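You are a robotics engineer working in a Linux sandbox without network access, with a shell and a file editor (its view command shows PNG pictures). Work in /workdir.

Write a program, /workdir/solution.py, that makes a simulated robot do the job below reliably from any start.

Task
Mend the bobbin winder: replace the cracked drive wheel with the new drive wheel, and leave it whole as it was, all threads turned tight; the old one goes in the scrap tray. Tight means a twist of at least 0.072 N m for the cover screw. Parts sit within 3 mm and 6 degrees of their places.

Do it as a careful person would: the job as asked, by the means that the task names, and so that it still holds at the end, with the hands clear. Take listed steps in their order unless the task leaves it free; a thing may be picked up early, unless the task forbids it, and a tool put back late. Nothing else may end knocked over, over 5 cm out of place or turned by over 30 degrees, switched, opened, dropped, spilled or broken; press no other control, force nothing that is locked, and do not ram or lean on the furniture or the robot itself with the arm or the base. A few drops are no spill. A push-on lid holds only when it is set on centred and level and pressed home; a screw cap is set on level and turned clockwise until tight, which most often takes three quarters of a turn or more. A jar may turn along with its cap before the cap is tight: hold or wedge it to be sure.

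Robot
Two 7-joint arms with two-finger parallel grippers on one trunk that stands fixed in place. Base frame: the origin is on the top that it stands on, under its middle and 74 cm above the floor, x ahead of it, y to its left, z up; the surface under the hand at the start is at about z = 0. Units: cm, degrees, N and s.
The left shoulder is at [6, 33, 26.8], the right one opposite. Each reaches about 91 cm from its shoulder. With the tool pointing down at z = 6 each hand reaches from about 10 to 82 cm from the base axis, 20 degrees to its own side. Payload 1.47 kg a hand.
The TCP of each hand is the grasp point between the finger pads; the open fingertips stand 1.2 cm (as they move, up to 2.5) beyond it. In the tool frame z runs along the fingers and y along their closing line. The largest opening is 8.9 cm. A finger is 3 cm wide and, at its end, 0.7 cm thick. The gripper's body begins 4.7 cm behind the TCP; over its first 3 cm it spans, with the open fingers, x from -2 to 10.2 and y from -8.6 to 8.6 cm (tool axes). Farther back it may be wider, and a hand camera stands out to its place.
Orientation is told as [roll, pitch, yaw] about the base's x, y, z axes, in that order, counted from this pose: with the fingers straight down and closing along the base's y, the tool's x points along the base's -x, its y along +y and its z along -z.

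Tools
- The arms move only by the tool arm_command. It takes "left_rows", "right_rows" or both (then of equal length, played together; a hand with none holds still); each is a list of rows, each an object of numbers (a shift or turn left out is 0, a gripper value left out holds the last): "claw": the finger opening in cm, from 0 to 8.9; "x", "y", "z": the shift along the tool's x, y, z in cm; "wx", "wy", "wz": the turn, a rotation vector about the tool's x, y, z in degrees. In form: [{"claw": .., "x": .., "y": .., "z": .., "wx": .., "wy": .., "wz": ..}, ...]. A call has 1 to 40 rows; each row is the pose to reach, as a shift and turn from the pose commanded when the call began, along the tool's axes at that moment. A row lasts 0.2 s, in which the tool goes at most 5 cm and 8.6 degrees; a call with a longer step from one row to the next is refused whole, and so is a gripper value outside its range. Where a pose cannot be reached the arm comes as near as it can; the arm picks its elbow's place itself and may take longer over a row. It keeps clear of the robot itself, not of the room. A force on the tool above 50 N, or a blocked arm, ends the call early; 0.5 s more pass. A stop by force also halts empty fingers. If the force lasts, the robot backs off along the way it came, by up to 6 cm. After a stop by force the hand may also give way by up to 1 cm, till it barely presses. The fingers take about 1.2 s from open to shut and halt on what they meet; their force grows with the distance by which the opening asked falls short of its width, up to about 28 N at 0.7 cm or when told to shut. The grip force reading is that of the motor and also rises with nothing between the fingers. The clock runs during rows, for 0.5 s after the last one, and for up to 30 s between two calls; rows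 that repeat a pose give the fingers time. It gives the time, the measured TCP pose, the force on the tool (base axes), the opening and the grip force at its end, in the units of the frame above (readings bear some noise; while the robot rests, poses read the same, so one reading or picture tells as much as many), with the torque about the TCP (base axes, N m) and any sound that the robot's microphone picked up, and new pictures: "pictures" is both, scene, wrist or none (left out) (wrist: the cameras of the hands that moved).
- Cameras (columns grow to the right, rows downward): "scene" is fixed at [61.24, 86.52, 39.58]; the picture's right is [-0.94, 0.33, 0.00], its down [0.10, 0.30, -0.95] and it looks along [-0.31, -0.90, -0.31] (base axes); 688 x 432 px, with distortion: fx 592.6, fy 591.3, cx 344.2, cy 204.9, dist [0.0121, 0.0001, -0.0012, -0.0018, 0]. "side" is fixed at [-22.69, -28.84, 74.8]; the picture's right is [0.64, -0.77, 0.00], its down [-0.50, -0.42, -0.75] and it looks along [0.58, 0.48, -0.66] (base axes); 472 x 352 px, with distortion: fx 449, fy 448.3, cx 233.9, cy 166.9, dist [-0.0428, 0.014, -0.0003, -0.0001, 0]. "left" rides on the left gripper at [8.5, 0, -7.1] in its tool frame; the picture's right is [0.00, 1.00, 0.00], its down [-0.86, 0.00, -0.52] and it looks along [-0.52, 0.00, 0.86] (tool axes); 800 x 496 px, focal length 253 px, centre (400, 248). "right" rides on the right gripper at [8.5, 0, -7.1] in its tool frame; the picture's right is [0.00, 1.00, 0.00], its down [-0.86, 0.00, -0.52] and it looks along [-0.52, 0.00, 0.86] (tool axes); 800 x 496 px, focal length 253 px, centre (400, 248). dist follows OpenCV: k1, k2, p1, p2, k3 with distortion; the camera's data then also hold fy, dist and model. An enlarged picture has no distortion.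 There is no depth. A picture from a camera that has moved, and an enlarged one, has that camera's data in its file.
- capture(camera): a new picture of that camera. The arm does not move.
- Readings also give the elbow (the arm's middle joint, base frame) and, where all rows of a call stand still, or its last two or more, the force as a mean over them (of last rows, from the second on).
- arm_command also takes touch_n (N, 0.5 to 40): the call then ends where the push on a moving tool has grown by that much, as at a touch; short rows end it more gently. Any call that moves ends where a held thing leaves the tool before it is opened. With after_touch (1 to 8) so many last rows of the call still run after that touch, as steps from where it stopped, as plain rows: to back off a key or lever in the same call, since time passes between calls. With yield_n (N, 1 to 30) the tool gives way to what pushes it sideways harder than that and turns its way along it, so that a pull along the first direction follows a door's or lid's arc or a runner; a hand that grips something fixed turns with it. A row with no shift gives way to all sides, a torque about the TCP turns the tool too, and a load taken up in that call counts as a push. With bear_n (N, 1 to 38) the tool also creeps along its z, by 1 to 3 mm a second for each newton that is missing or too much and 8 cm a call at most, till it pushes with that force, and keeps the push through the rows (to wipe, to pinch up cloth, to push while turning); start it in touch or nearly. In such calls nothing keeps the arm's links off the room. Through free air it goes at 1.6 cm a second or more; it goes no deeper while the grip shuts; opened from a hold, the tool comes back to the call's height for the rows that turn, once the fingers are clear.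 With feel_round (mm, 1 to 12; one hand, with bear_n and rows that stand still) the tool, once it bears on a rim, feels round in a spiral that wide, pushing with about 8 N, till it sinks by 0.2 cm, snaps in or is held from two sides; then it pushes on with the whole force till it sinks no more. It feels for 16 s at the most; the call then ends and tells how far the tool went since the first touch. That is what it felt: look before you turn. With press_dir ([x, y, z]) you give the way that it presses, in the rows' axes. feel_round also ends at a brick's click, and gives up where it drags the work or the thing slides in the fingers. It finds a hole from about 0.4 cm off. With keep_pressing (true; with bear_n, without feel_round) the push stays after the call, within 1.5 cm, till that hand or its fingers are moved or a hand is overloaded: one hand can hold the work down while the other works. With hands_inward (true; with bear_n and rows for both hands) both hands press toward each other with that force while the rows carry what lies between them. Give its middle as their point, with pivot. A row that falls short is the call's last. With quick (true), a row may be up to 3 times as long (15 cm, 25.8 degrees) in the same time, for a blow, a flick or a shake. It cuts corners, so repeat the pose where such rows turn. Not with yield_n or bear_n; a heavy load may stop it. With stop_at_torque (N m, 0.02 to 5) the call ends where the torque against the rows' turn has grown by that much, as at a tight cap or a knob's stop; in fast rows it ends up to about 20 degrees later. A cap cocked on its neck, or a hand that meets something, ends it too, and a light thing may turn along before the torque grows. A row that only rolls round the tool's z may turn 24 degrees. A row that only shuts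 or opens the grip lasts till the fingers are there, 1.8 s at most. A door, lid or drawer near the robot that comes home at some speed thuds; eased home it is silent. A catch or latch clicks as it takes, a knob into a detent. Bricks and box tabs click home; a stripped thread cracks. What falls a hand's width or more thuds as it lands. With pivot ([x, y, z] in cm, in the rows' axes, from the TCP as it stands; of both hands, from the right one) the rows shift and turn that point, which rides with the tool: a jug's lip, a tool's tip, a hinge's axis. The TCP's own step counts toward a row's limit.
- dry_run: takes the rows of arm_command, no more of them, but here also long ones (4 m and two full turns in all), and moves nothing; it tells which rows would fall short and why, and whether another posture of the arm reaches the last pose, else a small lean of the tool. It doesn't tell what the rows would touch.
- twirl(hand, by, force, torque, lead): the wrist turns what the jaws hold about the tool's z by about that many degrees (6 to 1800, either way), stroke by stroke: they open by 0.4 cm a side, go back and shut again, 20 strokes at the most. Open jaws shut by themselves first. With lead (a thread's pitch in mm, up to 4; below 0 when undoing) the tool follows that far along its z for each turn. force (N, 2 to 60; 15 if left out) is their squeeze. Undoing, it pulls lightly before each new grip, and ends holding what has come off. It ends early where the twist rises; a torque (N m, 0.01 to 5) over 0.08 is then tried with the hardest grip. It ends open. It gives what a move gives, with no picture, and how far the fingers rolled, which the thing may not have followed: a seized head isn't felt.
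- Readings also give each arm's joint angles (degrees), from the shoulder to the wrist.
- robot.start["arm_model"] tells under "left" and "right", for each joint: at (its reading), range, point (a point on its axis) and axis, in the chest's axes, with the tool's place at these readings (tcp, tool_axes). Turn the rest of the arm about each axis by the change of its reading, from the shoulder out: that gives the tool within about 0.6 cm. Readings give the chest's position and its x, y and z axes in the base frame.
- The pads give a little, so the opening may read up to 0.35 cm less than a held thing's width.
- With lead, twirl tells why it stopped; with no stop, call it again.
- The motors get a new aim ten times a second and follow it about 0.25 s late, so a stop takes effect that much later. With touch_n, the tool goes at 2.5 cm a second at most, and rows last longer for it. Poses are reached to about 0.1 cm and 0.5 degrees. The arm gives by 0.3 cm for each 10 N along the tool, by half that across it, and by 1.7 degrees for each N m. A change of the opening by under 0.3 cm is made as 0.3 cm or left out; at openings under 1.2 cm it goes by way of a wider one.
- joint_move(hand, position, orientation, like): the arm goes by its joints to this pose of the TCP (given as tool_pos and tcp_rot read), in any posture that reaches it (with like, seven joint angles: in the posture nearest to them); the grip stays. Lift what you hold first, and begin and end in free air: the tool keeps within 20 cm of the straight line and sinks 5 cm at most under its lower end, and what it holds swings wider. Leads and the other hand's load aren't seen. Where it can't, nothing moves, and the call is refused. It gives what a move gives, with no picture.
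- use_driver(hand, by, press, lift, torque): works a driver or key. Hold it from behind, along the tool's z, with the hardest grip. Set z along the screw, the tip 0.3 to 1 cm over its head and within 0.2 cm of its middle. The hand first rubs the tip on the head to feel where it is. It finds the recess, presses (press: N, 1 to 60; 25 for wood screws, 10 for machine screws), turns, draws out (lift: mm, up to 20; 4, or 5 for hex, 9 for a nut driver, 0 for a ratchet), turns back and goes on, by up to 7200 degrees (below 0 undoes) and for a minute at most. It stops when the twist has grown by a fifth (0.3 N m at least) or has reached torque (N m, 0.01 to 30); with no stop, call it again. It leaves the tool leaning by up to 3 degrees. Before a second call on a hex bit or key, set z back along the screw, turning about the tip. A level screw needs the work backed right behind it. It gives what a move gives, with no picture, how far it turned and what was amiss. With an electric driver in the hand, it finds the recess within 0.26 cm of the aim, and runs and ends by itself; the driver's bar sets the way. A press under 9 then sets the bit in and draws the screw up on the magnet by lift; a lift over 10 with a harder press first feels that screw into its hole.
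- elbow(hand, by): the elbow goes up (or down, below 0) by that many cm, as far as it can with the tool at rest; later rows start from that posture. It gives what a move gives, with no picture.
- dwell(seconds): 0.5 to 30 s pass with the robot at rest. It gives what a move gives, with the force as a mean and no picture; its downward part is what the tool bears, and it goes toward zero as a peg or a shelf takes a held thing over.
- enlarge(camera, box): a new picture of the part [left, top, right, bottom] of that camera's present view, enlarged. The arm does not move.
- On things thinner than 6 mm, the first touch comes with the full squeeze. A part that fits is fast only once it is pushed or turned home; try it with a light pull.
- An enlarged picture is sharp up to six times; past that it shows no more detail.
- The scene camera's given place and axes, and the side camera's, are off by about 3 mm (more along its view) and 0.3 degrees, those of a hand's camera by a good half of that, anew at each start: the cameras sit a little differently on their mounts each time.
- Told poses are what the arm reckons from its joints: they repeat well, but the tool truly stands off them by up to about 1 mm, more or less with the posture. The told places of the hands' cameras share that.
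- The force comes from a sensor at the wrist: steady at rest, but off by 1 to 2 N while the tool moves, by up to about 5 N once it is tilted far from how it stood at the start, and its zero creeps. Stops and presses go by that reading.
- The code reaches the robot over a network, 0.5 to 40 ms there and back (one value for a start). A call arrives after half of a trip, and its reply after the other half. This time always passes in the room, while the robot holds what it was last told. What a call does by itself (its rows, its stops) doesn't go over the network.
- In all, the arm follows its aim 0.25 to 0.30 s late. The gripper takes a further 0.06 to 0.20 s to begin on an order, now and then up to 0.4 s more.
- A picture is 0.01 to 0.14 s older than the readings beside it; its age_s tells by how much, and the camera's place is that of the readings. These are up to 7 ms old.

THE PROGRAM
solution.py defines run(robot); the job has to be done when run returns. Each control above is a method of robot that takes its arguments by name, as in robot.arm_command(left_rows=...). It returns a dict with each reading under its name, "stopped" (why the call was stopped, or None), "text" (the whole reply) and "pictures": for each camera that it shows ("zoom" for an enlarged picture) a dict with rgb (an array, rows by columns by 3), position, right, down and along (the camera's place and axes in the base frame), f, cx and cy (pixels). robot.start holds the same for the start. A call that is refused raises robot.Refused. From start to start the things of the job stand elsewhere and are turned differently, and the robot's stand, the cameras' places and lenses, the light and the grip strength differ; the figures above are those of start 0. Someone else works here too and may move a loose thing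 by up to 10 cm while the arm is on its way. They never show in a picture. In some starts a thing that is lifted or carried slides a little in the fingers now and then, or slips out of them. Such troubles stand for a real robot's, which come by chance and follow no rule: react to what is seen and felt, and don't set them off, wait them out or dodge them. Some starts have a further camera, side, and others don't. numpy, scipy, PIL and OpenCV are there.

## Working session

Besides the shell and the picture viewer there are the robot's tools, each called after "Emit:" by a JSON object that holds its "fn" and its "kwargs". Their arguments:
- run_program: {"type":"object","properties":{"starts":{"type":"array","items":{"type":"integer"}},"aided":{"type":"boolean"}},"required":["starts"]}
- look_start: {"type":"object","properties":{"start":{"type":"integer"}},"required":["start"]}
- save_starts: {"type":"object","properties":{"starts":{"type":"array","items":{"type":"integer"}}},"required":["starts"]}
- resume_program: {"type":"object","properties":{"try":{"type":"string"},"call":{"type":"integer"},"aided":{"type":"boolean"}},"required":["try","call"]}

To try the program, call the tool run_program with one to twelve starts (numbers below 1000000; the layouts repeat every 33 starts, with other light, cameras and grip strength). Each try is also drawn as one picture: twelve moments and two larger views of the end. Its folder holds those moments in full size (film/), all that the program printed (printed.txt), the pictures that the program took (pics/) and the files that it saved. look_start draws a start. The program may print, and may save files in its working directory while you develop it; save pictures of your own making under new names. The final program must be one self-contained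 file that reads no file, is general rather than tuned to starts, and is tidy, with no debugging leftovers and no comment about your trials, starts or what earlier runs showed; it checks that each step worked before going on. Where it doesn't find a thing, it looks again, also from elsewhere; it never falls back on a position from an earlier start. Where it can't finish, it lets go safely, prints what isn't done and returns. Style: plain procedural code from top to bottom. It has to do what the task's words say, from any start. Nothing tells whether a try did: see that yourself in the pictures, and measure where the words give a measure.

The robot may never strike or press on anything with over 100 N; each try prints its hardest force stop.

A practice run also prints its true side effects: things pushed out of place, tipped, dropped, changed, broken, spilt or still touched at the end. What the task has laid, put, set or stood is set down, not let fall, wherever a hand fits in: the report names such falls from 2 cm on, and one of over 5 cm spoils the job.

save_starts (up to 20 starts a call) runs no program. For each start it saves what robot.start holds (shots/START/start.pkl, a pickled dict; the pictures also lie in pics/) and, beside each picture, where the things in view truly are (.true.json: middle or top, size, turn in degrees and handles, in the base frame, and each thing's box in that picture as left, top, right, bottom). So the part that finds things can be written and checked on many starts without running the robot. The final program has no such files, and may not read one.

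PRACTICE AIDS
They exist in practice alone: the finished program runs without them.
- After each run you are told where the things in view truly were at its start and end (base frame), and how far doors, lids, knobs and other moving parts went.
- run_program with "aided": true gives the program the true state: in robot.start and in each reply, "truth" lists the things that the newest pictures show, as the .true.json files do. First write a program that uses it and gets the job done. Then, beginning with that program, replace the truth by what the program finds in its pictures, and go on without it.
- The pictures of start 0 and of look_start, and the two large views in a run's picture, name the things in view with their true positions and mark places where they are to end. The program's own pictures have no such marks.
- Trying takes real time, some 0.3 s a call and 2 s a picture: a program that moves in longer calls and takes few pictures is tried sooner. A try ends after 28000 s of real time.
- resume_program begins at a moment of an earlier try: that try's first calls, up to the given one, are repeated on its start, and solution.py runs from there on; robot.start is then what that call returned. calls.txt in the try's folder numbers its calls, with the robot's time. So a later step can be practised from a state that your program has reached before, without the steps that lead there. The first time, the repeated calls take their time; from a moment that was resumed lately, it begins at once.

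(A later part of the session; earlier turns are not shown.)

```bash
cd /workdir && cat src/p3.py
```

```text
# ---------------------------------------------------------------- room for the hands

def hand_points(opening):
    """Points all over the fingers, and points all over the rest of a hand, in the tool frame."""
    def fill(*boxes):
        lines = [[np.linspace(a, b, int((b - a) / 1.5) + 2) for a, b in box] for box in boxes]
        return np.vstack([np.stack(np.meshgrid(*axes), -1).reshape(-1, 3) for axes in lines])
    y = opening / 2
    return (fill([(-1.5, 1.5), (-y - 0.9, y + 0.9), (-1, fingertip(opening))],
                 [(-2, 2), (-y - 3.5, y + 3.5), (-4.7, -2)]),
            fill([(-2.5, 2.5), (-7, 7), (-7.7, -4.7)], [(2, 10.2), (-3, 3), (-9, -4.7)],
                 [(-5.5, 5.5), (-5.5, 5.5), (-9.4, -8)], [(-5.5, 5.5), (-5.5, 5.5), (-25, -24)]))


def room(points, but=()):
    """How far each point is from the things on the table, the named ones left out."""
    least = np.full(points.shape[:-1], 99.0)
    for name in where:
        if name in BULK and name not in but and name != in_hand():
            at, axes = pose_of(name)
            local = (points - at) @ axes
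            for middle, half, height in BULK[name]:
                over = local[..., 2] - height
                if name == 'leaflet':
                    over = np.maximum(over, 0.5 * local[..., 2] - 0.866 * local[..., 1])
                least = np.minimum(least, np.maximum(box_distance(local, middle, half), over))
    return least


def carried(points, poses):
    return np.array([at + points @ axes.T for at, axes in poses])


def has_room(pose, opening, working_on):
    """Whether a hand fits at this pose; its fingers may come close to what they work on."""
    tips, body = (carried(points, [pose]) for points in hand_points(opening))
    near = [name for name in family(working_on) if name != 'body']
    return room(tips, near).min() > 0.3 and min(room(body).min(), body[..., 2].min()) > 0.8


def free_spots(radius):
    """Empty places on the table for a thing of this radius, the handiest first."""
    spindle = pose_of('winder')[0]
    places = grid(spindle, 44, 1.0)
    green = plan(views, 'table', places)
    for name in where:
        if where[name][0] == 'table' and name in GRIP:
            green[np.linalg.norm(places - pose_of(name)[0], axis=-1) < 4] = 1
    margin = np.minimum(cv2.distanceTransform(np.uint8(green > 0.4), cv2.DIST_L2, 5), room(places)) - radius
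    out = np.linalg.norm(places - BASE['right'], axis=-1)
    cost = (np.linalg.norm(places - spindle, axis=-1) + 3 * np.maximum(7 - margin, 0)
            + 3 * np.maximum(np.abs(out - 40) - 13, 0) + 3 * np.maximum(24 - np.linalg.norm(places, axis=-1), 0)
            + 3 * np.maximum(30 - np.linalg.norm(places - BASE['left'], axis=-1), 0))
    spots = []
    for k in np.argsort(cost, axis=None):
        spot = places.reshape(-1, 3)[k]
        if margin.flat[k] > 2.5 and all(span(spot, other) > 6 for other in spots):
            spots.append(spot)
            if len(spots) == 4:
                break
    return spots


# ---------------------------------------------------------------- moving the hands

def call(control, **arguments):
    now.update(getattr(now['robot'], control)(**arguments))


def force(hand='right'):
    return np.array(now[hand + '_ft_force'], float)


def steps(start, poses, shift=4.8, swing=8.4):
    """The poses, with more between them so that no step is too long."""
    out = []
    for at, axes in poses:
        line, w = at - start[0], rotvec(start[1].T @ axes)
        n = int(np.ceil(max(1, np.linalg.norm(line) / shift, np.linalg.norm(w) / swing)))
        out += [(start[0] + line * k / n, start[1] @ turn(w * k / n)) for k in range(1, n + 1)]
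        start = at, axes
    return out


def as_rows(hand, poses, claw=None):
    rows, w = [], ZERO
    for pose in poses:
        shift, axes = compose(inverse(aim[hand]), pose)
        short = rotvec(axes)
        w = min(short, short - 360 * unit(short + 1e-12), key=lambda v: np.linalg.norm(v - w))
        rows.append(dict(zip(('x', 'y', 'z', 'wx', 'wy', 'wz'), np.round(np.r_[shift, w], 4).tolist())))
        if claw is not None:
            rows[-1]['claw'] = float(claw)
    return rows


def reachable(*legs):
    """Whether the arms can follow these legs one after another; each is a hand and its poses."""
    stages = [dict(aim)]
    for hand, poses in legs:
        stages += [{**stages[-1], hand: pose} for pose in poses]
    rows = {hand + '_rows': as_rows(hand, [stage[hand] for stage in stages[1:]]) for hand, _ in legs}
    try:
        return 'every row is in reach' in now['robot'].dry_run(**rows)['text']
    except now['robot'].Refused:
        return False


def play(hand, poses, claw=None, **options):
    """Move a hand through the poses. Returns why it was stopped, if it was."""
    for k in range(0, len(poses), 40):
        part = poses[k:k + 40]
        call('arm_command', **{hand + '_rows': as_rows(hand, part, claw)}, **options)
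        stopped = now['stopped']
        if not stopped and 'bear_n' not in options and np.linalg.norm(tool_pose(hand)[0] - part[-1][0]) > 1.6:
            stopped = 'the arm fell short'
        follow_aim(hand, part, stopped, 'bear_n' in options)
        name = in_hand()
        if name and hand == 'right' and (now['right_width'] < GRIP[name][0] - 0.7 or 'left the tool' in str(stopped)):
            attach(name, 'table', (at_height(tool_pose()[0], 0), LEVEL))
            raise Mishap(f'the {name} slipped out of the fingers')
        if stopped:
            return stopped
    return None


def follow_aim(hand, poses, stopped, pressed):
    """Keep track of the commanded pose, from which the next rows will count."""
    at, axes = tool_pose(hand)
    if stopped:
        line = steps(aim[hand], poses, 0.05, 0.5)
        poses = [min(line, key=lambda p: np.linalg.norm(p[0] - at) + 4 * np.linalg.norm(p[1] - axes))]
    off, twist = at - poses[-1][0], rotvec(poses[-1][1].T @ axes)
    if pressed:
        share = 1.0
    elif np.linalg.norm(force(hand)) > 2.5 and not stopped:
        share = 0.0
    elif np.linalg.norm(off) > 0.25 or np.linalg.norm(twist) > 1.2:
        share = 1.0
    else:
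        share = 0.0 if stopped else 0.25
    aim[hand] = poses[-1][0] + share * off, poses[-1][1] @ turn(share * twist)


def move(pose, hand='right', shift=4.8, **options):
    """Move a hand along a straight line."""
    return play(hand, steps(aim[hand], [pose], shift), **options)


def set_claw(opening, hand='right'):
    play(hand, [aim[hand]], opening)


def roll_at(hand, at, yaw):
    """The wrist's roll: 0 when the camera faces away from the arm's base."""
    return wrap(yaw - heading(at - BASE[hand]) - 180)


def present_roll(hand):
    joint = now[hand + '_joint angles'][6] * (1 if hand == 'left' else -1)
    return joint + wrap(roll_at(hand, aim[hand][0], yaw_of(aim[hand][1])) - joint)


def route(hand, goal, then=()):
    """A way to the goal, round the arm's base and just high enough to clear everything.

    Gives None where the arm could not follow that way, and then these further poses.
    """
    def polar(at, axes):
        return np.r_[heading(at - BASE[hand]), span(at, BASE[hand]), roll_at(hand, at, yaw_of(axes)),
                     rotvec(spin(-yaw_of(axes)) @ axes @ DOWN)]
    first, last = polar(*aim[hand]), polar(*goal)
    first[2] = present_roll(hand)
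    knots = [first, last]
    if abs(last[2] - first[2]) > 30 or span(aim[hand][0], goal[0]) > 12:
        knots[1:1] = [np.r_[knot[0], 24, knot[2:]] for knot in knots if knot[1] < 22]
    arc = [first]
    for a, b in zip(knots, knots[1:]):
        d = b - a
        n = max(1, np.hypot(np.radians(d[0]) * max(a[1], b[1]), d[1]) / 5.5,
                np.hypot(d[0] + d[2], np.linalg.norm(d[3:])) / 20)
        arc += list(np.linspace(a, b, int(np.ceil(n)) + 1)[1:])
    arc = [(BASE[hand] + spin(v[0])[:, 0] * v[1], spin(v[0] + v[2] + 180) @ turn(v[3:]) @ DOWN) for v in arc]
    points = np.vstack(hand_points(now[hand + '_width']))
    if hand == 'right' and in_hand():
        at, axes = tool_pose()
        points = np.vstack([points, (outlines([in_hand()], at)[0][::3] - at) @ axes, where[in_hand()][1]])
    ends = aim[hand][0][2], goal[0][2]
    for lowest in np.arange(min(ends), max(*ends, 44) + 1):
        way = [raised(pose, z) for pose, z in zip(arc, np.linspace(*np.maximum(ends, lowest), len(arc)))]
        if room(carried(points, steps(way[0], way, 2.5, 20))).min() > (2.0 if len(way) > 2 else 0.8):
            rise, descent = [way[0]] * 2 * bool(lowest > ends[0]), [way[-1], goal] * bool(lowest > ends[1])
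            way = rise + way[1:] + descent
            return way if reachable((hand, way + list(then))) else None
    return None


def travel(goals, hand='right', claw=None):
    """Take a hand through free air to the first of these poses that it can reach."""
    for goal in goals:
        way = route(hand, goal)
        if way:
            stopped = play(hand, steps(aim[hand], way, 6, 21), claw, quick=True)
            if stopped:
                raise Mishap(f'the {hand} hand was stopped on its way: {stopped}')
            if now[hand + '_elbow'][2] < 46 and goal[0][2] > 7:
                call('elbow', hand=hand, by=30)
            return goal
    raise Mishap(f'the {hand} hand cannot get there')


def make_reachable(pose):
    """Lower the right elbow until the hand can go straight on to this pose."""
    for _ in range(6):
        if reachable(('right', [pose])):
            return
        call('elbow', hand='right', by=-4)
    raise Mishap('the right arm cannot reach down there')


def stances(at, leans=(0,), yaws=range(0, 360, 20)):
    """Pairs of yaw and lean for the right hand at a place, the easiest first."""
    def effort(stance):
        roll = roll_at('right', at, stance[0])
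        return abs(roll) + 0.6 * abs(roll - present_roll('right')) + 25 * abs(stance[1])
    return sorted(((yaw, lean) for yaw in yaws for lean in leans if abs(roll_at('right', at, yaw)) < 165), key=effort)


def pick(options, complaint):
    """The first of the options; after each mishap in this step, the next one, as far as they go."""
    first = list(itertools.islice(options, now['mishaps'] + 1))
    if not first:
        raise Mishap(complaint)
    return first[-1]


def choose(options, goal, opening, working_on, rise):
    """An option whose goal has room for the right hand and can be reached from above."""
    poses = ((option, goal(*option)) for option in options)
    return pick((option for option, pose in poses
                 if has_room(pose, opening, working_on) and route('right', raised(pose, rise), [pose])),
                f'the hand cannot get at the {working_on}')
```

```bash
cd /workdir && sed -n 1,420p src/p4.py
```

```text
# ---------------------------------------------------------------- looking

def wide_view(hand='right'):
    call('capture', camera=hand)
    return dict(now['pictures'][hand], hand=hand, fingers=fingers(*tool_pose()))


def close_up(names, margin=0.8):
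    """An enlarged picture of these things, from the right hand's camera."""
    eye, axes = compose(tool_pose(), (LENS_PLACE, LENS_AXES))
    points = outlines([name for name in names if name != 'body'], eye)[0]
    points = np.vstack([points + margin * side * axis for axis in axes.T[:2] for side in (-1, 1)])
    size = np.array([800, 496])
    pixels = np.clip(project(dict(eye=eye, axes=axes, f=253.0, middle=size / 2), points), 0, size)
    low, high = pixels.min(0), pixels.max(0)
    half = size / 2 * max(1 / 5, *(high - low) / size)
    middle = np.clip((low + high) / 2, half, size - half)
    call('enlarge', camera='right', box=np.round(np.r_[middle - half, middle + half]).astype(int).tolist())
    return dict(now['pictures']['zoom'], hand='right', fingers=fingers(*tool_pose()))


def slacks_of(name):
    """How far a thing, and each part on it, may be off the pose that is noted for it."""
    slacks = {name: (0.4, 0.4, 0.02, 0, 0, 3 * (name in HEADINGS))}
    for part in family(name)[1:]:
        lean = 2 * (part == 'driver')
        loose = (0.04, 0.04, 0.2 if part in SCREWS else 0.03, lean, lean, 0.5 * (part == 'cover'))
        slacks[part] = FIXED if part == 'body' else loose
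    return dict(slacks, mount=mount_slack.copy())


def best_fit(picture, slacks, starts, enough=GOOD_MATCH):
    """Fit from one first shift after another, until the edges match well. Returns the share and the changes."""
    best = 0.0, None
    for start in starts:
        changes, shares = fit([picture], slacks, np.array(start, float))
        if shares['all'] > best[0]:
            best = shares['all'], changes
        if best[0] > enough:
            break
    return best


def measure(name, **looser):
    """Measure a thing and the parts on it, if it is about where it is thought to be."""
    slacks = dict(slacks_of(name), **looser)
    share, changes = best_fit(close_up(slacks), slacks, NUDGES)
    if share > FAIR_MATCH:
        adopt(changes)
    return share > FAIR_MATCH


def spot(name, pictures, middle, reach):
    """Find a thing by its colours, near the middle."""
    score, pose = max((search([picture], name, middle, reach) for picture in pictures), key=lambda hit: hit[0])
    if score > 0.2:
        attach(name, 'table', pose)
    return score > 0.2


def locate(name):
    """Measure a thing from where the hand is, or else look around for it."""
    if name in SHAPE and measure(name):
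        return True
    return spot(name, [wide_view()], pose_of(name)[0], 16) and (name not in SHAPE or measure(name))


def lookout(azimuth, out, roll=0.0, height=40.0, hand='right'):
    return BASE[hand] + spin(azimuth)[:, 0] * out + height * UP, attitude(azimuth + 180 + roll, 12)


def hunt(name):
    """Look for a thing from high up: first around its last place, then all over the table."""
    at = pose_of(name)[0]
    azimuth, out = heading(at - BASE['right']), np.clip(span(at, BASE['right']), 26, 60)
    nearby = [(azimuth, out, roll, 28) for roll in (0, -80, 80)]
    for view in nearby + LOOKOUTS:
        if route('right', lookout(*view)):
            travel([lookout(*view)])
            if spot(name, [wide_view()], at, 25 if view in nearby else 60):
                return
    raise Mishap(f'the {name} is nowhere to be seen')


def approach(target, goal, options, opening, rise, back=0.0):
    """Choose how to get at the target, go over it and measure it. Returns the chosen option."""
    for _ in range(5):
        option = choose(options(), goal, opening, target, rise)
        before, (at, axes) = pose_of(target)[0], raised(goal(*option), rise)
        arm = at + back * spin(yaw_of(axes))[:, 0] - before
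        travel(((before + spin(angle) @ arm, spin(angle) @ axes) for angle in (0, 45, -45, 90, -90, 135, -135)),
               claw=None if in_hand() else opening)
        if not locate(target):
            hunt(target)
        elif span(before, pose_of(target)[0]) < 1.2 and has_room(goal(*option), opening, target):
            return option
    raise Mishap(f'cannot get a good look at the {target}')


def check_hold():
    """Measure how the held thing sits in the fingers."""
    name = in_hand()
    picture, yaw = close_up([name]), 1.5 * (name == 'cover')
    shifts = [(x, 0, z) for x in (0, 0.4, -0.4) for z in (0, -0.25, 0.25, -0.55, 0.55, 1.0)]
    share, changes = best_fit(picture, {name: (0.6, 0.15, 0.6, 0.7, 6, yaw)}, shifts, 0.88)
    if name != 'driver':
        firm = best_fit(picture, {name: (0.2, 0.15, 0.03, 0.7, 1.5, yaw)}, [ZERO])
        share, changes = firm if firm[0] > share - 0.06 else (share, changes)
    if share < FAIR_MATCH:
        raise Mishap(f'cannot see how the {name} sits in the fingers')
    adopt(changes)


def survey():
    """Find everything on the table, and move the left hand out of the way."""
    for hand in BASE:
        aim[hand] = tool_pose(hand)
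        move(raised(aim[hand], max(0, 34 - aim[hand][0][2])), hand)
    azimuth = max(-42, heading(aim['left'][0] - BASE['left']))
    travel((lookout(azimuth, out, hand='left') for out in (32, 36, 28)), 'left')
    views[:] = [wide_view('left')]
    wanted = ['winder', 'tray', 'stand', 'new wheel']
    for view in LOOKOUTS:
        if wanted and route('right', lookout(*view)):
            travel([lookout(*view)])
            views.append(wide_view())
            wanted = [name for name in wanted if not spot(name, views[-2:], (28, -10), 50)]
    if wanted:
        raise Mishap('cannot see the ' + ' or the '.join(wanted))
    find_leaflet()
    where['driver'] = 'stand', SEAT['driver'] * UP, LEVEL
    where['body'] = 'winder', ZERO, LEVEL
    for name in ('old wheel', 'cover', 'collar', 'bobbin'):
        where[name] = 'winder', SEAT[name] * UP, LEVEL
    for name, x in SCREWS.items():
        where[name] = 'winder', np.array([x, 0, HEAD_TIGHT]), LEVEL
    rest_left()


def find_leaflet():
    """Find the leaflet; the wall runs close behind it, along the table like the screwdriver's stand."""
    first = [dict(now['robot'].start['pictures'][hand], hand=hand) for hand in BASE]
    score, (at, axes) = search(views + first, 'leaflet', (30, -10), 50)
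    if score < 0.15:
        raise Mishap('cannot see where the leaflet stands')
    attach('leaflet', 'table', (at, axes))
    along = spin(square_to('stand', heading(axes[:, 0])))
    corners = [at + axes @ [x, 19.3, 0] for x in (-21, 21)]
    attach('wall', 'table', (max(corners, key=lambda corner: corner @ along[:, 1]), along))


def rest_left():
    """Take the left hand to where it is least in the way."""
    def crowding(pose):
        return sum(max(0, 33 - span(pose[0], pose_of(name)[0])) for name in ('winder', 'tray', 'new wheel'))
    rests = [lookout(azimuth, 30, 0, 42, 'left') for azimuth in range(-50, 61, 10)]
    travel(sorted((pose for pose in rests if has_room(pose, 12, 'winder')), key=crowding), 'left', 0)


def calibrate():
    """Learn how the right camera sits on its mount, by looking at the winder from three sides."""
    def goal(yaw, lean):
        return at_height(pose_of('winder')[0], 18), attitude(yaw, lean)
    middle, _ = approach('winder', goal, lambda: stances(pose_of('winder')[0]), 8.8, 0)
    slacks = slacks_of('winder')
    pictures = [close_up(slacks)]
    for side in (1, -1):
        travel(goal(middle + side * angle, 0) for angle in (115, 90, 60, 30, 0))
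        pictures.append(close_up(slacks))
    changes, shares = fit(pictures, slacks)
    if shares['all'] < FAIR_MATCH:
        raise Mishap('the winder does not look the same from all sides')
    adopt(changes)
    mount_slack[:] = 0


# ---------------------------------------------------------------- taking and putting

def upright(axes):
    """The lean of these axes, without their yaw."""
    return axes @ spin(-heading(axes[:, 0]))


def yaws_on(name, *angles):
    """Yaws of the hand at these angles to a thing's length, either way round."""
    return [heading(pose_of(name)[1][:, 0]) + half + angle for half in (0, 180) for angle in angles]


def square_to(name, yaw):
    return min(yaws_on(name, 0), key=lambda other: abs(wrap(other - yaw)))


def grasp_pose(name, yaw, lean=0.0):
    at, axes = pose_of(name)
    width, height, _ = GRIP[name]
    tool = upright(axes) @ attitude(square_to(name, yaw) if name == 'cover' else yaw, lean)
    point = np.array([-0.7 * np.sign(lean), 0, fingertip(width)])
    return at + axes[:, 2] * (height + 0.8 * abs(np.sin(np.radians(lean)))) - tool @ point, tool


def carry_pose(at, yaw, lean=0.0):
    """The tool's pose that brings the foot of the held thing to this place."""
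    foot = at + 2.2 * abs(np.sin(np.radians(lean))) * UP, spin(yaw) @ turn([0, lean, 0])
    return compose(foot, inverse(where[in_hand()][1:]))


def grip(name, pose):
    """Come down round a thing from above and take hold of it."""
    width, height, _ = GRIP[name]
    over = BULK[name][0][2] - height + 0.6
    travel([raised(pose, over + 2.5)])
    make_reachable(pose)
    if move(raised(pose, over)) or move(pose, shift=0.5, touch_n=5):
        raise Mishap(f'the fingers met something on the way to the {name}')
    set_claw(0)
    if abs(now['right_width'] - width) > 0.4:
        raise Mishap(f'the fingers did not close on the {name}')
    at, axes = pose_of(name)
    attach(name, 'hand', (at, upright(axes) @ spin(yaw_of(tool_pose()[1]))))


def let_go(name, support, pose):
    """Open the fingers, draw them off, and look whether the thing has stayed where it was put."""
    attach(name, support, pose)
    set_claw(GRIP[name][2])
    move(raised(aim['right'], BULK[name][0][2] - GRIP[name][1] + 4))
    if best_fit(close_up([name]), {name: (0.4, 0.4, 0.2, 2, 2, 3 * (name == 'cover'))}, NUDGES)[0] < FAIR_MATCH:
        raise Mishap(f'the {name} has not stayed where it was put')


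def take(name):
    """Pick a thing up, from the winder, from the stand or from the table."""
    support = where[name][0]
    target = support if support in ('winder', 'stand') else name

    def options():
        at = pose_of(name)[0]
        if name in ('cover', 'driver'):
            return stances(at, (0,), yaws_on(name, 0) if name == 'cover' else yaws_on(name, 0, 90))
        if support == 'winder':
            return stances(at, (0,), yaws_on(support, 0, -25, 25)) if 'wheel' in name else stances(at)
        return stances(at, (0, -12, 12, -22, 22, -32))

    def goal(yaw, lean):
        return grasp_pose(name, yaw, lean)
    yaw, lean = approach(target, goal, options, GRIP[name][2], 6.5 if name in ('bobbin', 'collar') else 8.0)
    pose = pose_of(name)
    grip(name, goal(yaw, lean))
    clear = {'winder': SPINDLE_TIP, 'stand': STAND_TOP}.get(support, 1.0) + 1.2
    if move(raised(aim['right'], clear - pose[0][2]), shift=0.5, touch_n=9):
        now['stuck'] = name
        move(goal(yaw, lean))
        let_go(name, support, pose)
        raise Mishap(f'the {name} does not come free')
    if name == 'cover':
        for part, x in SCREWS.items():
            where[part] = 'cover', np.array([x, 0, HEAD_TIGHT - SEAT['cover']]), LEVEL
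    if lean:
        park(name)
        take(name)


def set_down(name, pose, support, floor):
    travel([raised(pose, 2.2)])
    make_reachable(raised(pose, -0.3))
    move(raised(pose, -0.5), shift=0.25, touch_n=3)
    at, axes = pose_of(name)
    let_go(name, support, (at_height(at, floor), spin(heading(axes[:, 0]))))


def park(name):
    """Set the held thing down on a free part of the table."""
    options = [(at, *stance) for at in free_spots(6.0 if name == 'cover' else 2.2) for stance in stances(at)[:5]]
    option = choose(options, carry_pose, GRIP[name][2], name, 5.0)
    set_down(name, carry_pose(*option), 'table', 0.0)


def scrap(name):
    """Lay the held thing in the middle of the scrap tray."""
    def goal(yaw, lean):
        return carry_pose(at_height(pose_of('tray')[0], TRAY_FLOOR), yaw, lean)
    option = approach('tray', goal, lambda: stances(pose_of('tray')[0], (0, -12, 12, -22, 22)), GRIP[name][2], 14.0)
    set_down(name, goal(*option), 'tray', TRAY_FLOOR)


def feel_in(goal, slack):
    """Lower the held thing to within the slack of its goal; where it catches, feel round for the way on."""
    for _ in range(3):
        move((at_height(aim['right'][0], goal[0][2] - 0.3), goal[1]), shift=0.2, touch_n=4)
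        if tool_pose()[0][2] > goal[0][2] + slack:
            play('right', [aim['right']] * 4, bear_n=9, feel_round=3)
        if tool_pose()[0][2] < goal[0][2] + slack:
            return


def screws_to_posts():
    """For the screws that hang in the held cover: their tips, the ways to their posts, and how clearly they show."""
    slacks = {'winder': (0.2, 0.2, 0.1, 0.5, 0.5, 1), 'body': FIXED, 'cover': (0.1, 0.05, 0.03, 0.3, 0.7, 0.5)}
    share, changes = best_fit(close_up(['cover']), slacks, [ZERO])
    if share < FAIR_MATCH:
        raise Mishap('cannot see how the cover lies over the winder')
    at, axes = pose_of('winder', changes)
    posts = [at + axes @ [x, 0, POST_TOP] for x in SCREWS.values()]
    found = []
    for name in SCREWS:
        shift, clearness = best_shift(close_up([name]), name, grid(ROUND, 0.3, 0.015).reshape(-1, 3), changes)
        head, axes = pose_of(name, changes)
        tip = head + shift - SCREW_LENGTH * axes[:, 2]
        found.append((tip, min((post - tip for post in posts), key=np.linalg.norm), clearness))
    return map(np.array, zip(*found))


def lower_cover(goal):
    """Lower the cover just so far that both screws are seen to have entered their posts, and then on."""
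    if move(raised(goal, 1.3), shift=0.2, touch_n=4) and aim['right'][0][2] > goal[0][2] + 1.6:
        raise Mishap('the cover catches on its way down')
    for count in range(24):
        tips, ways, clearness = screws_to_posts()
        way, line, over = ways.mean(0), tips[0] - tips[1], aim['right']
        swing = wrap(heading(line + ways[0] - ways[1]) - heading(line))
        if span(way, ZERO) > 0.04 + 0.004 * count or abs(swing) > 0.6 + 0.05 * count or not -0.3 < way[2] < -0.06:
            move((over[0] + way + 0.18 * UP, spin(swing * (abs(swing) > 0.45)) @ over[1]))
            continue
        move(raised(over, ways[:, 2].min() - 0.14), shift=0.1, touch_n=3)
        _, ways, after = screws_to_posts()
        if max(span(way, ZERO) for way in ways) < 0.15 and np.all(after - 1 > 0.65 * (clearness - 1)):
            pose = at_height(aim['right'][0], goal[0][2]), aim['right'][1]
            move(raised(pose, 0.15), shift=0.2, touch_n=12)
            move(raised(pose, -0.3), shift=0.2, touch_n=7)
            return
        move(raised(over, 0.1), shift=0.1)
    raise Mishap('the screws do not enter their posts')


def seat(name):
    """Put the held part onto the spindle, or the screwdriver into its stand."""
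    support, top = ('stand', STAND_TOP) if name == 'driver' else ('winder', SPINDLE_TIP)

    def options():
        angles = {'cover': (0,), 'new wheel': (0, -25, 25)}.get(name, range(0, 180, 20))
        return stances(pose_of(support)[0], (0,), yaws_on(support, *angles))

    def goal(yaw, _):
        return carry_pose(at_height(pose_of(support)[0], SEAT[name]), square_to(support, yaw) if name == 'cover' else yaw)
    entry = top - SEAT[name]
    option = approach(support, goal, options, GRIP[name][2], entry + 4, {'cover': 9, 'new wheel': 2.5}.get(name, 0))
    travel([raised(goal(*option), entry + 2.5)])
    check_hold()
    move(raised(goal(*option), entry + 1))
    slack = {'collar': 1.0, 'driver': 1.0, 'cover': 0.7}.get(name, 0.35)
    make_reachable(raised(goal(*option), -0.5))
    if name == 'cover':
        lower_cover(goal(*option))
    else:
        feel_in(goal(*option), slack)
    at, axes = pose_of(name)
    if at[2] - SEAT[name] > slack:
        raise Mishap(f'the {name} does not go down to its seat')
    let_go(name, support, (at_height(pose_of(support)[0], at[2] if name == 'collar' else SEAT[name]),
                           pose_of(support)[1] if name == 'cover' else spin(heading(axes[:, 0]))))
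    if name == 'cover':
        for part, x in SCREWS.items():
            where[part] = 'winder', np.array([x, 0, HEAD_FREE]), LEVEL
            unwound[part] = THREAD


# ---------------------------------------------------------------- the collar

def way_to_hold(angle, yaw):
    """Poses of the leaning left hand, from beside the winder till its shut fingers are on the cover."""
    at, axes = pose_of('winder')
    tool = attitude(yaw, -45)
    hold = at + axes @ spin(angle) @ [4.3, 0, 8.4] - tool @ [1.5, 0, fingertip(0)]
    return [(hold + spin(yaw) @ [-back, 0, up], tool) for back, up in ((8, 5), (4, 3.5), (0, 1.5), (0, 0))]


def pull_plans():
    """Ways for the left hand to hold the winder down that leave the right hand room to pull.

    Each is the left hand's way, the right hand's stance, and where the right hand waits meanwhile.
    """
    at, axes = pose_of('winder')
    holds = [(angle, veer, heading(axes[:, 0]) + angle + veer + 180)
             for angle in (28, -28, 152, -152) for veer in (0, -20, 20, -40, 40, -55, 55)]

    def effort(hold):
        _, veer, yaw = hold
        return abs(abs(roll_at('left', at, yaw)) - 135) + 0.5 * abs(roll_at('right', at, yaw + 180)) + 1.2 * abs(veer)
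    for angle, _, yaw in sorted(holds, key=effort):
        way = way_to_hold(angle, yaw)
        left = all(has_room(pose, 0, 'winder') for pose in way) and route('left', way[0], way[1:])
        for stance in stances(at, (0,), yaw + np.arange(140, 221, 10)) if left else ():
            pose = grasp_pose('collar', *stance)
            left_tips = (carried(hand_points(0)[0], way[3:]) - pose[0]) @ pose[1]
            right = (box_distance(left_tips, ROUND, (1.5, 3.3)).min() > 0.45 and has_room(pose, 4.8, 'winder')
                     and route('right', raised(pose, 10), [pose]))
            if right and reachable(('left', left + way[1:]), ('right', right + [pose])):
                yield way, stance, aim['right']
            elif right and reachable(('right', right), ('left', left + way[1:]), ('right', [pose])):
                yield way, stance, right[-1]


def pull_collar():
    """Pull the collar off the spindle while the left hand holds the winder down."""
    def goal(yaw, lean):
        return grasp_pose('collar', yaw, lean)
    azimuth = heading(pose_of('winder')[0] - BASE['right'])
    travel(lookout(azimuth - aside, 36, 0, 28) for aside in (60, 45, 30))
    way, stance, waiting = pick(pull_plans(), 'the left hand cannot get at the winder to hold it down')
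    travel([waiting], claw=GRIP['collar'][2])
    travel(way[:1], 'left')
    try:
        if play('left', steps(aim['left'], way[1:3])):
            raise Mishap('the left hand was stopped on its way to the winder')
        move(raised(way[3], -0.6), 'left', 0.3, touch_n=4)
        play('left', [aim['left']] * 10, bear_n=30, keep_pressing=True, press_dir=(-UP @ way[3][1]).tolist())
        if np.linalg.norm(tool_pose('left')[0] - way[3][0]) > 0.8 or force('left')[2] < 20:
            raise Mishap('the left hand does not bear on the cover')
        grip('collar', goal(*approach('winder', goal, lambda: [stance], GRIP['collar'][2], 10.0)))
        move(raised(aim['right'], 3.8), shift=0.25)
```

```bash
cd /workdir && sed -n '421,$p' src/p4.py; cat dev.py
```

```text
        if pose_of('collar')[0][2] < SPINDLE_TIP:
            raise Mishap('the collar does not come off')
        move(raised(aim['right'], 6))
    finally:
        move(raised(aim['left'], 2.5), 'left')
        play('left', steps(aim['left'], way[1::-1]))
    travel([waiting])
    rest_left()


def press_collar():
    """Press the collar home with the fingertips."""
    def goal(yaw, lean):
        return at_height(pose_of('winder')[0], pose_of('collar')[0][2] + 0.89 + fingertip(1.2)), attitude(yaw, lean)
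    option = approach('winder', goal, lambda: stances(pose_of('winder')[0]), 1.3, 6.0)
    move(raised(goal(*option), 0.4))
    play('right', [aim['right']] * 14, bear_n=38)
    move(raised(goal(*option), 6.0), claw=4.8)
    where['collar'] = 'winder', SEAT['collar'] * UP, LEVEL
    if not measure('winder', collar=(0.01, 0.01, 0.4, 0, 0, 0)) or where['collar'][1][2] > SEAT['collar'] + 0.15:
        raise Mishap('the collar is not home')


# ---------------------------------------------------------------- the screws

def twist():
    return now['right_wrist_torque'][2] - bit['twist at rest']


def tip_pose(rise, yaw):
    return carry_pose(bit['at'] + rise * UP, yaw)


def turning(rise, last, step=23):
    """Poses that turn the screwdriver about its own axis, on to this yaw."""
    n = int(np.ceil(abs(last - bit['yaw']) / step))
    return [tip_pose(rise, yaw) for yaw in np.linspace(bit['yaw'], last, n + 1)[1:]]


def turn_bit(by, **options):
    """Turn the screwdriver while it is pressed into the screw. Returns why it was stopped, if it was."""
    middle = bit['yaw'] + by / 2
    stopped = play('right', turning(-PRESS, bit['yaw'] + by), quick=True, **options)
    bit['yaw'] = middle + wrap(heading(pose_of('driver')[1][:, 0]) - middle) if stopped else bit['yaw'] + by
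    return stopped


def in_recess():
    return abs(pose_of('driver')[0][2] - bit['at'][2]) < 0.18


def follow_tip():
    """The tip is in the recess: correct by that where the screw is, and how the screwdriver is held."""
    tip, axes = pose_of('driver')
    back = spin(bit['yaw of the picture'] - bit['yaw'])
    slip = (bit['at'] - tip) @ (LEVEL - back) / (3 - 2 * back[0, 0])
    attach('driver', 'hand', (tip + slip, axes))
    bit['at'] = at_height(bit['at'] + back @ slip, tip[2])


def way_out():
    """Turn back until the twist is gone, since a twisted tip sticks. Returns poses that lift it out gently."""
    for _ in range(12):
        if abs(twist()) > 0.035:
            turn_bit(3 * np.sign(twist()))
    return [tip_pose(rise, bit['yaw']) for rise in (-0.1, 0.05, 0.2, 0.35, 0.5, LIFT)]


def set_on(name):
    """Bring the screwdriver's tip over a screw. Returns the yaws between which it can be turned."""
    def goal(yaw, _):
        return carry_pose(pose_of(name)[0], yaw)

    def options():
        at = pose_of(name)[0]
        return sorted(stances(at), key=lambda stance: abs(roll_at('right', at, stance[0])))
    yaw, _ = approach('winder', goal, options, GRIP['driver'][2], 3.5)
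    call('elbow', hand='right', by=30)
    check_hold()
    travel([raised(goal(yaw, 0), 1.2)])
    bit.update({'at': pose_of(name)[0] - RECESS * UP, 'yaw': yaw, 'yaw of the picture': yaw,
                'twist at rest': now['right_wrist_torque'][2]})
    low, high = (next((angle for angle in (150, 135, 105, 75, 45, 15)
                       if reachable(('right', turning(RECESS, yaw + side * angle, 15)))), 0) for side in (-1, 1))
    sweep = min(270, (low + high) // 90 * 90)
    if not sweep:
        raise Mishap(f'the wrist cannot turn at the {name}')
    middle = yaw + np.clip(0, sweep / 2 - low, high - sweep / 2)
    return middle - sweep / 2, middle + sweep / 2


def strokes(name, way):
    """Press the tip into a screw, stroke after stroke. Yields the yaw to which it can be turned each time."""
    low, high = set_on(name)
    first, last = (low, high)[::way]
    start, lift, misses = np.clip(bit['yaw'] - 45 * way, low, high), [], 0
    for _ in range(int(2 * THREAD / (high - low))):
        down = [tip_pose(rise, start) for rise in (LIFT, LIFT, 0.45, 0.2, -PRESS)]
        if play('right', lift + turning(LIFT, start) + down, quick=True):
            raise Mishap('the screwdriver caught on something')
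        bit['yaw'] = start
        yield last
        misses = 0 if in_recess() else misses + 1
        if misses == 2:
            break
        if not misses:
            follow_tip()
        start, lift = first, way_out()
    draw_out(name)
    raise Mishap(f'the screwdriver does not drive the {name}')


def draw_out(name):
    """Take the screwdriver off a screw. Returns whether the screw's head is up, going by where the tip was."""
    pressed = tool_pose()
    play('right', way_out())
    if force()[2] < -5 or move(raised(aim['right'], 3.0), shift=0.5, touch_n=6):
        raise Mishap(f'the screwdriver sticks in the {name}')
    check_hold()
    top = compose(pressed, where['driver'][1:])[0][2] + RECESS - pose_of('winder')[0][2]
    is_up = top > (HEAD_TIGHT + HEAD_FREE) / 2
    where[name] = 'winder', np.array([SCREWS[name], 0, HEAD_FREE if is_up else HEAD_TIGHT]), LEVEL
    return is_up


def undo(name):
    """Turn a screw out of its thread, and leave it standing in the cover."""
    for last in strokes(name, 1):
        while bit['yaw'] < last:
            driving = in_recess()
            by = min(last - bit['yaw'], 360 if driving else 90)
            if turn_bit(by):
                raise Mishap(f'the hand was stopped while it turned the {name}')
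            unwound[name] += by * (driving and in_recess())
        if unwound[name] > THREAD + 60:
            break
    if not draw_out(name):
        unwound[name] = THREAD / 2
        raise Mishap(f'the {name} has not come out')


def tighten(name):
    """Turn a screw in, and then on in small steps until it is tight."""
    for last in strokes(name, -1):
        while bit['yaw'] > last and twist() < TIGHT:
            by = min(bit['yaw'] - last, 4 if twist() > 0.06 else max(12, unwound[name] - 150))
            unwound[name] -= by
            if turn_bit(-by, **(dict(stop_at_torque=0.25) if by > 12 else {})):
                if by <= 12:
                    raise Mishap(f'the hand was stopped while it turned the {name}')
                unwound[name] = 0
        if twist() >= TIGHT:
            break
    if draw_out(name):
        raise Mishap(f'the {name} has jammed before it is down')


# ---------------------------------------------------------------- the job

def get(name):
    """Have this thing in the hand. Where the cover was found to be still fast, undo its screws further first."""
    if now.pop('stuck', None) == 'cover':
        unwound.update(dict.fromkeys(SCREWS, 0.75 * THREAD))
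        for _, *step in UNSCREWING:
            attempt(*step)
    if name == 'collar' and where[name][0] == 'winder':
        pull_collar()
    elif in_hand() != name:
        take(name)


def recover():
    """After a mishap: get the right hand clear, and take a fresh hold of what it has."""
    name = in_hand()
    if not name:
        set_claw(min(8.8, now['right_width'] + 3))
    move(raised(aim['right'], 5.0), touch_n=10)
    if name and name != 'driver':
        park(name)
    if 'body' in where and aim['left'][0][2] < 30:
        travel(lookout(azimuth, 36, 0, 28) for azimuth in (0, -20, 20, -40))
        rest_left()


def attempt(thing, action, part=None):
    """Take a thing and do something with it; after a mishap, try again."""
    for count in range(TRIES):
        now['mishaps'] = count
        try:
            if thing:
                get(thing)
            return action(*filter(None, [part or thing]))
        except Mishap as mishap:
            if count == TRIES - 1:
                raise
            print(f'Trying again: {mishap}.')
            try:
                recover()
            except Mishap as another:
                print(f'Also, {another}.')


def give_up():
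    """Put down what the right hand holds, and take the hand clear."""
    for put in (seat, park) if in_hand() == 'driver' else (park, park):
        try:
            if in_hand():
                put(in_hand())
        except Mishap as mishap:
            print(f'Also, {mishap}.')
    if in_hand():
        move(raised(aim['right'], -pose_of(in_hand())[0][2]), shift=0.5, touch_n=4)
        set_claw(GRIP[in_hand()][2])
        attach(in_hand(), 'table')
    move(raised(aim['right'], 8.0), touch_n=10)


UNSCREWING = [
    ('undo the first screw', 'driver', undo, 'first screw'),
    ('undo the second screw', 'driver', undo, 'second screw'),
    ('stand the screwdriver aside', 'driver', seat),
]
STEPS = [
    ('find the things', None, survey),
    ('measure the winder', None, calibrate),
    ('take the bobbin off', 'bobbin', park),
    ('pull the collar off', 'collar', park),
    *UNSCREWING,
    ('take the cover off', 'cover', park),
    ('lay the cracked wheel in the scrap tray', 'old wheel', scrap),
    ('fit the new wheel', 'new wheel', seat),
    ('put the cover on', 'cover', seat),
    ('tighten the first screw', 'driver', tighten, 'first screw'),
    ('tighten the second screw', 'driver', tighten, 'second screw'),
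    ('put the screwdriver back', 'driver', seat),
    ('put the collar on', 'collar', seat),
    ('press the collar home', None, press_collar),
    ('put the bobbin on', 'bobbin', seat),
]


def run(robot):
    now.update(robot.start, robot=robot)
    for k, (_, *step) in enumerate(STEPS):
        try:
            attempt(*step)
        except Mishap as mishap:
            give_up()
            print(f'Stopped: {mishap}. Not done:', '; '.join(later[0] for later in STEPS[k:]) + '.')
            return
    move(raised(aim['right'], 8.0))
    print('The bobbin winder is mended.')


# ================================================================ development layer
import pickle as _pk, time as _time, traceback as _tb
np.set_printoptions(precision=2, suppress=True, linewidth=220)
_log = open('log.txt', 'w'); _n = [0]; _calls = [0]
def L(*a):
    print('%6.1f #%d' % (now.get('time_s', 0), _calls[0]), *a, file=_log); _log.flush()
def _truth(names=None):
    return [(t['name'][-9:], t.get('centre'), t['yaw'], t.get('tilt')) for t in now.get('truth') or [] if 'centre' in t and (not names or any(n in t['name'] for n in names))]
_call = call
def call(control, **a):
    _call(control, **a); _calls[0] += 1
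    if control == 'arm_command':
        h = 'left' if 'left_rows' in a else 'right'
        extra = [l for l in now['text'].split('\n') if not l.startswith(('left', 'right', 'chest', 'time', 'stopped', 'taken'))]
        L('   ', h[0], len(a[h + '_rows']), {k: v for k, v in a.items() if 'rows' not in k and k != 'press_dir'} or '', now[h + '_tool_pos'], now[h + '_tcp_rot'], 'F', now[h + '_ft_force'], 'T', now[h + '_wrist_torque'][2], 'w', now[h + '_width'], 'el', round(now[h + '_elbow'][2]), 'J7', round(now[h + '_joint angles'][6]),
          ('held', pose_of(in_hand())[0]) if in_hand() else '', (now['stopped'] or '').replace('the force on the tool changed by as much as was asked; the commanded', 'TOUCH#').split('#')[0][:150], extra or '')
    elif control == 'elbow': L('    elbow', now[a['hand'] + '_elbow'])
_follow = follow_aim
def follow_aim(hand, poses, stopped, pressed):
    at, axes = tool_pose(hand); _follow(hand, poses, stopped, pressed)
    if not stopped and (np.linalg.norm(at - poses[-1][0]) > .15 and np.linalg.norm(force(hand)) < 2.5): L('        OFF', at - poses[-1][0], rotvec(poses[-1][1].T @ axes))
_reach = reachable
class _Robot:
    def __init__(s, r): s.r = r; s.last = ''
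    def __getattr__(s, k): return getattr(s.r, k)
    def dry_run(s, **a):
        try: out = s.r.dry_run(**a); s.last = out['text']; return out
        except s.r.Refused as e: s.last = 'REFUSED ' + str(e); raise
def reachable(*legs):
    ok = _reach(*legs); _calls[0] += 1
    if not ok:
        t = ' '.join(now['robot'].last.split()); t = t[t.find('('):][:90] if '(' in t else t[:150]
        L('      unreachable', [(h[0], len(p)) for h, p in legs], legs[0][1][-1][0], round(yaw_of(legs[0][1][-1][1])), t)
    return ok
def _store(p, tag):
    if 'id' not in p:
        _n[0] += 1; p['id'] = '%03d_%s' % (_n[0], tag.replace(' ', '_'))
        q = {k: v for k, v in p.items() if k not in ('tone', 'colours', 'rgb')}
        q.update(png=cv2.imencode('.png', p['rgb'])[1], where=dict(where), mount=mount.copy(), state={k: v for k, v in now.items() if k.startswith(('right', 'left'))}, truth=now.get('truth'))
        _pk.dump(q, open(p['id'] + '.pkl', 'wb'))
    return p['id']
_fit = fit
def fit(pictures, slacks, *a, **k):
    ids = [_store(p, list(slacks)[0]) for p in pictures]
    c, s = _fit(pictures, slacks, *a, **k)
    L('  fit', ids[-1], *(a or ''), {n: round(float(v), 2) for n, v in s.items()}, *[(n, v[:6 if np.abs(v[3:]).max() > .01 else 3]) for n, v in c.items() if np.abs(v).max() > .02])
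    _pk.dump((slacks, c), open(ids[-1] + '.fit%d' % (slacks[list(slacks)[0]][2] > .5), 'wb'))
    return c, s
_search = search
def search(pictures, name, *a, **k):
    ids = [_store(p, 'wide') for p in pictures]; s, pose = _search(pictures, name, *a, **k)
    L('  search', name, ids[-1], round(s, 2), pose[0], round(heading(pose[1][:, 0]))); return s, pose
_measure = measure
def measure(name, **k):
    ok = _measure(name, **k)
    L('  measured', name, ok, pose_of(name)[0], round(heading(pose_of(name)[1][:, 0]), 1), [round(float(where[s][1][2]), 2) for s in SCREWS], _truth(['cover', 'collar', 'bobbin', 'wheel'] if name == 'winder' else [name.split()[-1]])); return ok
_stp = screws_to_posts
def screws_to_posts():
    tips, ways, q = _stp(); L('  POSTS', *ways, q, [t[3] for t in _truth(['cover screw'])]); return tips, ways, q
_bs = best_shift
def best_shift(picture, name, *a):
    _store(picture, name); return _bs(picture, name, *a)
_attempt = attempt
_marks = []
def attempt(*step):
    L('STEP', step[0], step[1].__name__, step[2:]); _marks.append(round(now['time_s']))
    if STOP_AT and len(_marks) > STOP_AT: raise Mishap('(dev stop)')
    _pk.dump(dict(where=dict(where), mount=mount.copy(), aim=dict(aim), step=len(_marks) - 1), open('step%02d.state' % (len(_marks) - 1), 'wb'))
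    return _attempt(*step)
_recover = recover
def recover():
    L('MISHAP', _tb.format_exc().splitlines()[-1])
    now['robot'].capture(camera='scene'); _calls[0] += 1
    now['truth'] = now['robot'].capture(camera='right').get('truth'); _calls[0] += 1
    L('   truth', _truth()); print('  t', now['time_s'], 'step', len(_marks) - 1); _recover()
_run = run
def run(robot):
    t0 = _time.process_time()
    try: _run(_Robot(robot))
    except Exception: L(_tb.format_exc()); print(_tb.format_exc()[-500:])
    L('END', _marks); print('t', now['time_s'], 'cpu', round(_time.process_time() - t0))
STOP_AT = 0
def resume(folder, step):
    global STEPS
    import glob
    st = _pk.load(open('/workdir/runs/%s/step%02d.state' % (folder, step), 'rb'))
    where.update({k.replace('pins', 'body'): v for k, v in st['where'].items()}); mount[:] = st['mount']; aim.update(st['aim']); mount_slack[:] = 0
    for f in sorted(glob.glob('/workdir/runs/%s/00[1-5]_wide.pkl' % folder)):
        p = _pk.load(open(f, 'rb')); p['rgb'] = cv2.imdecode(p['png'], 1); views.append(p)
    _marks.extend([0] * step); STEPS = STEPS[step:]
```

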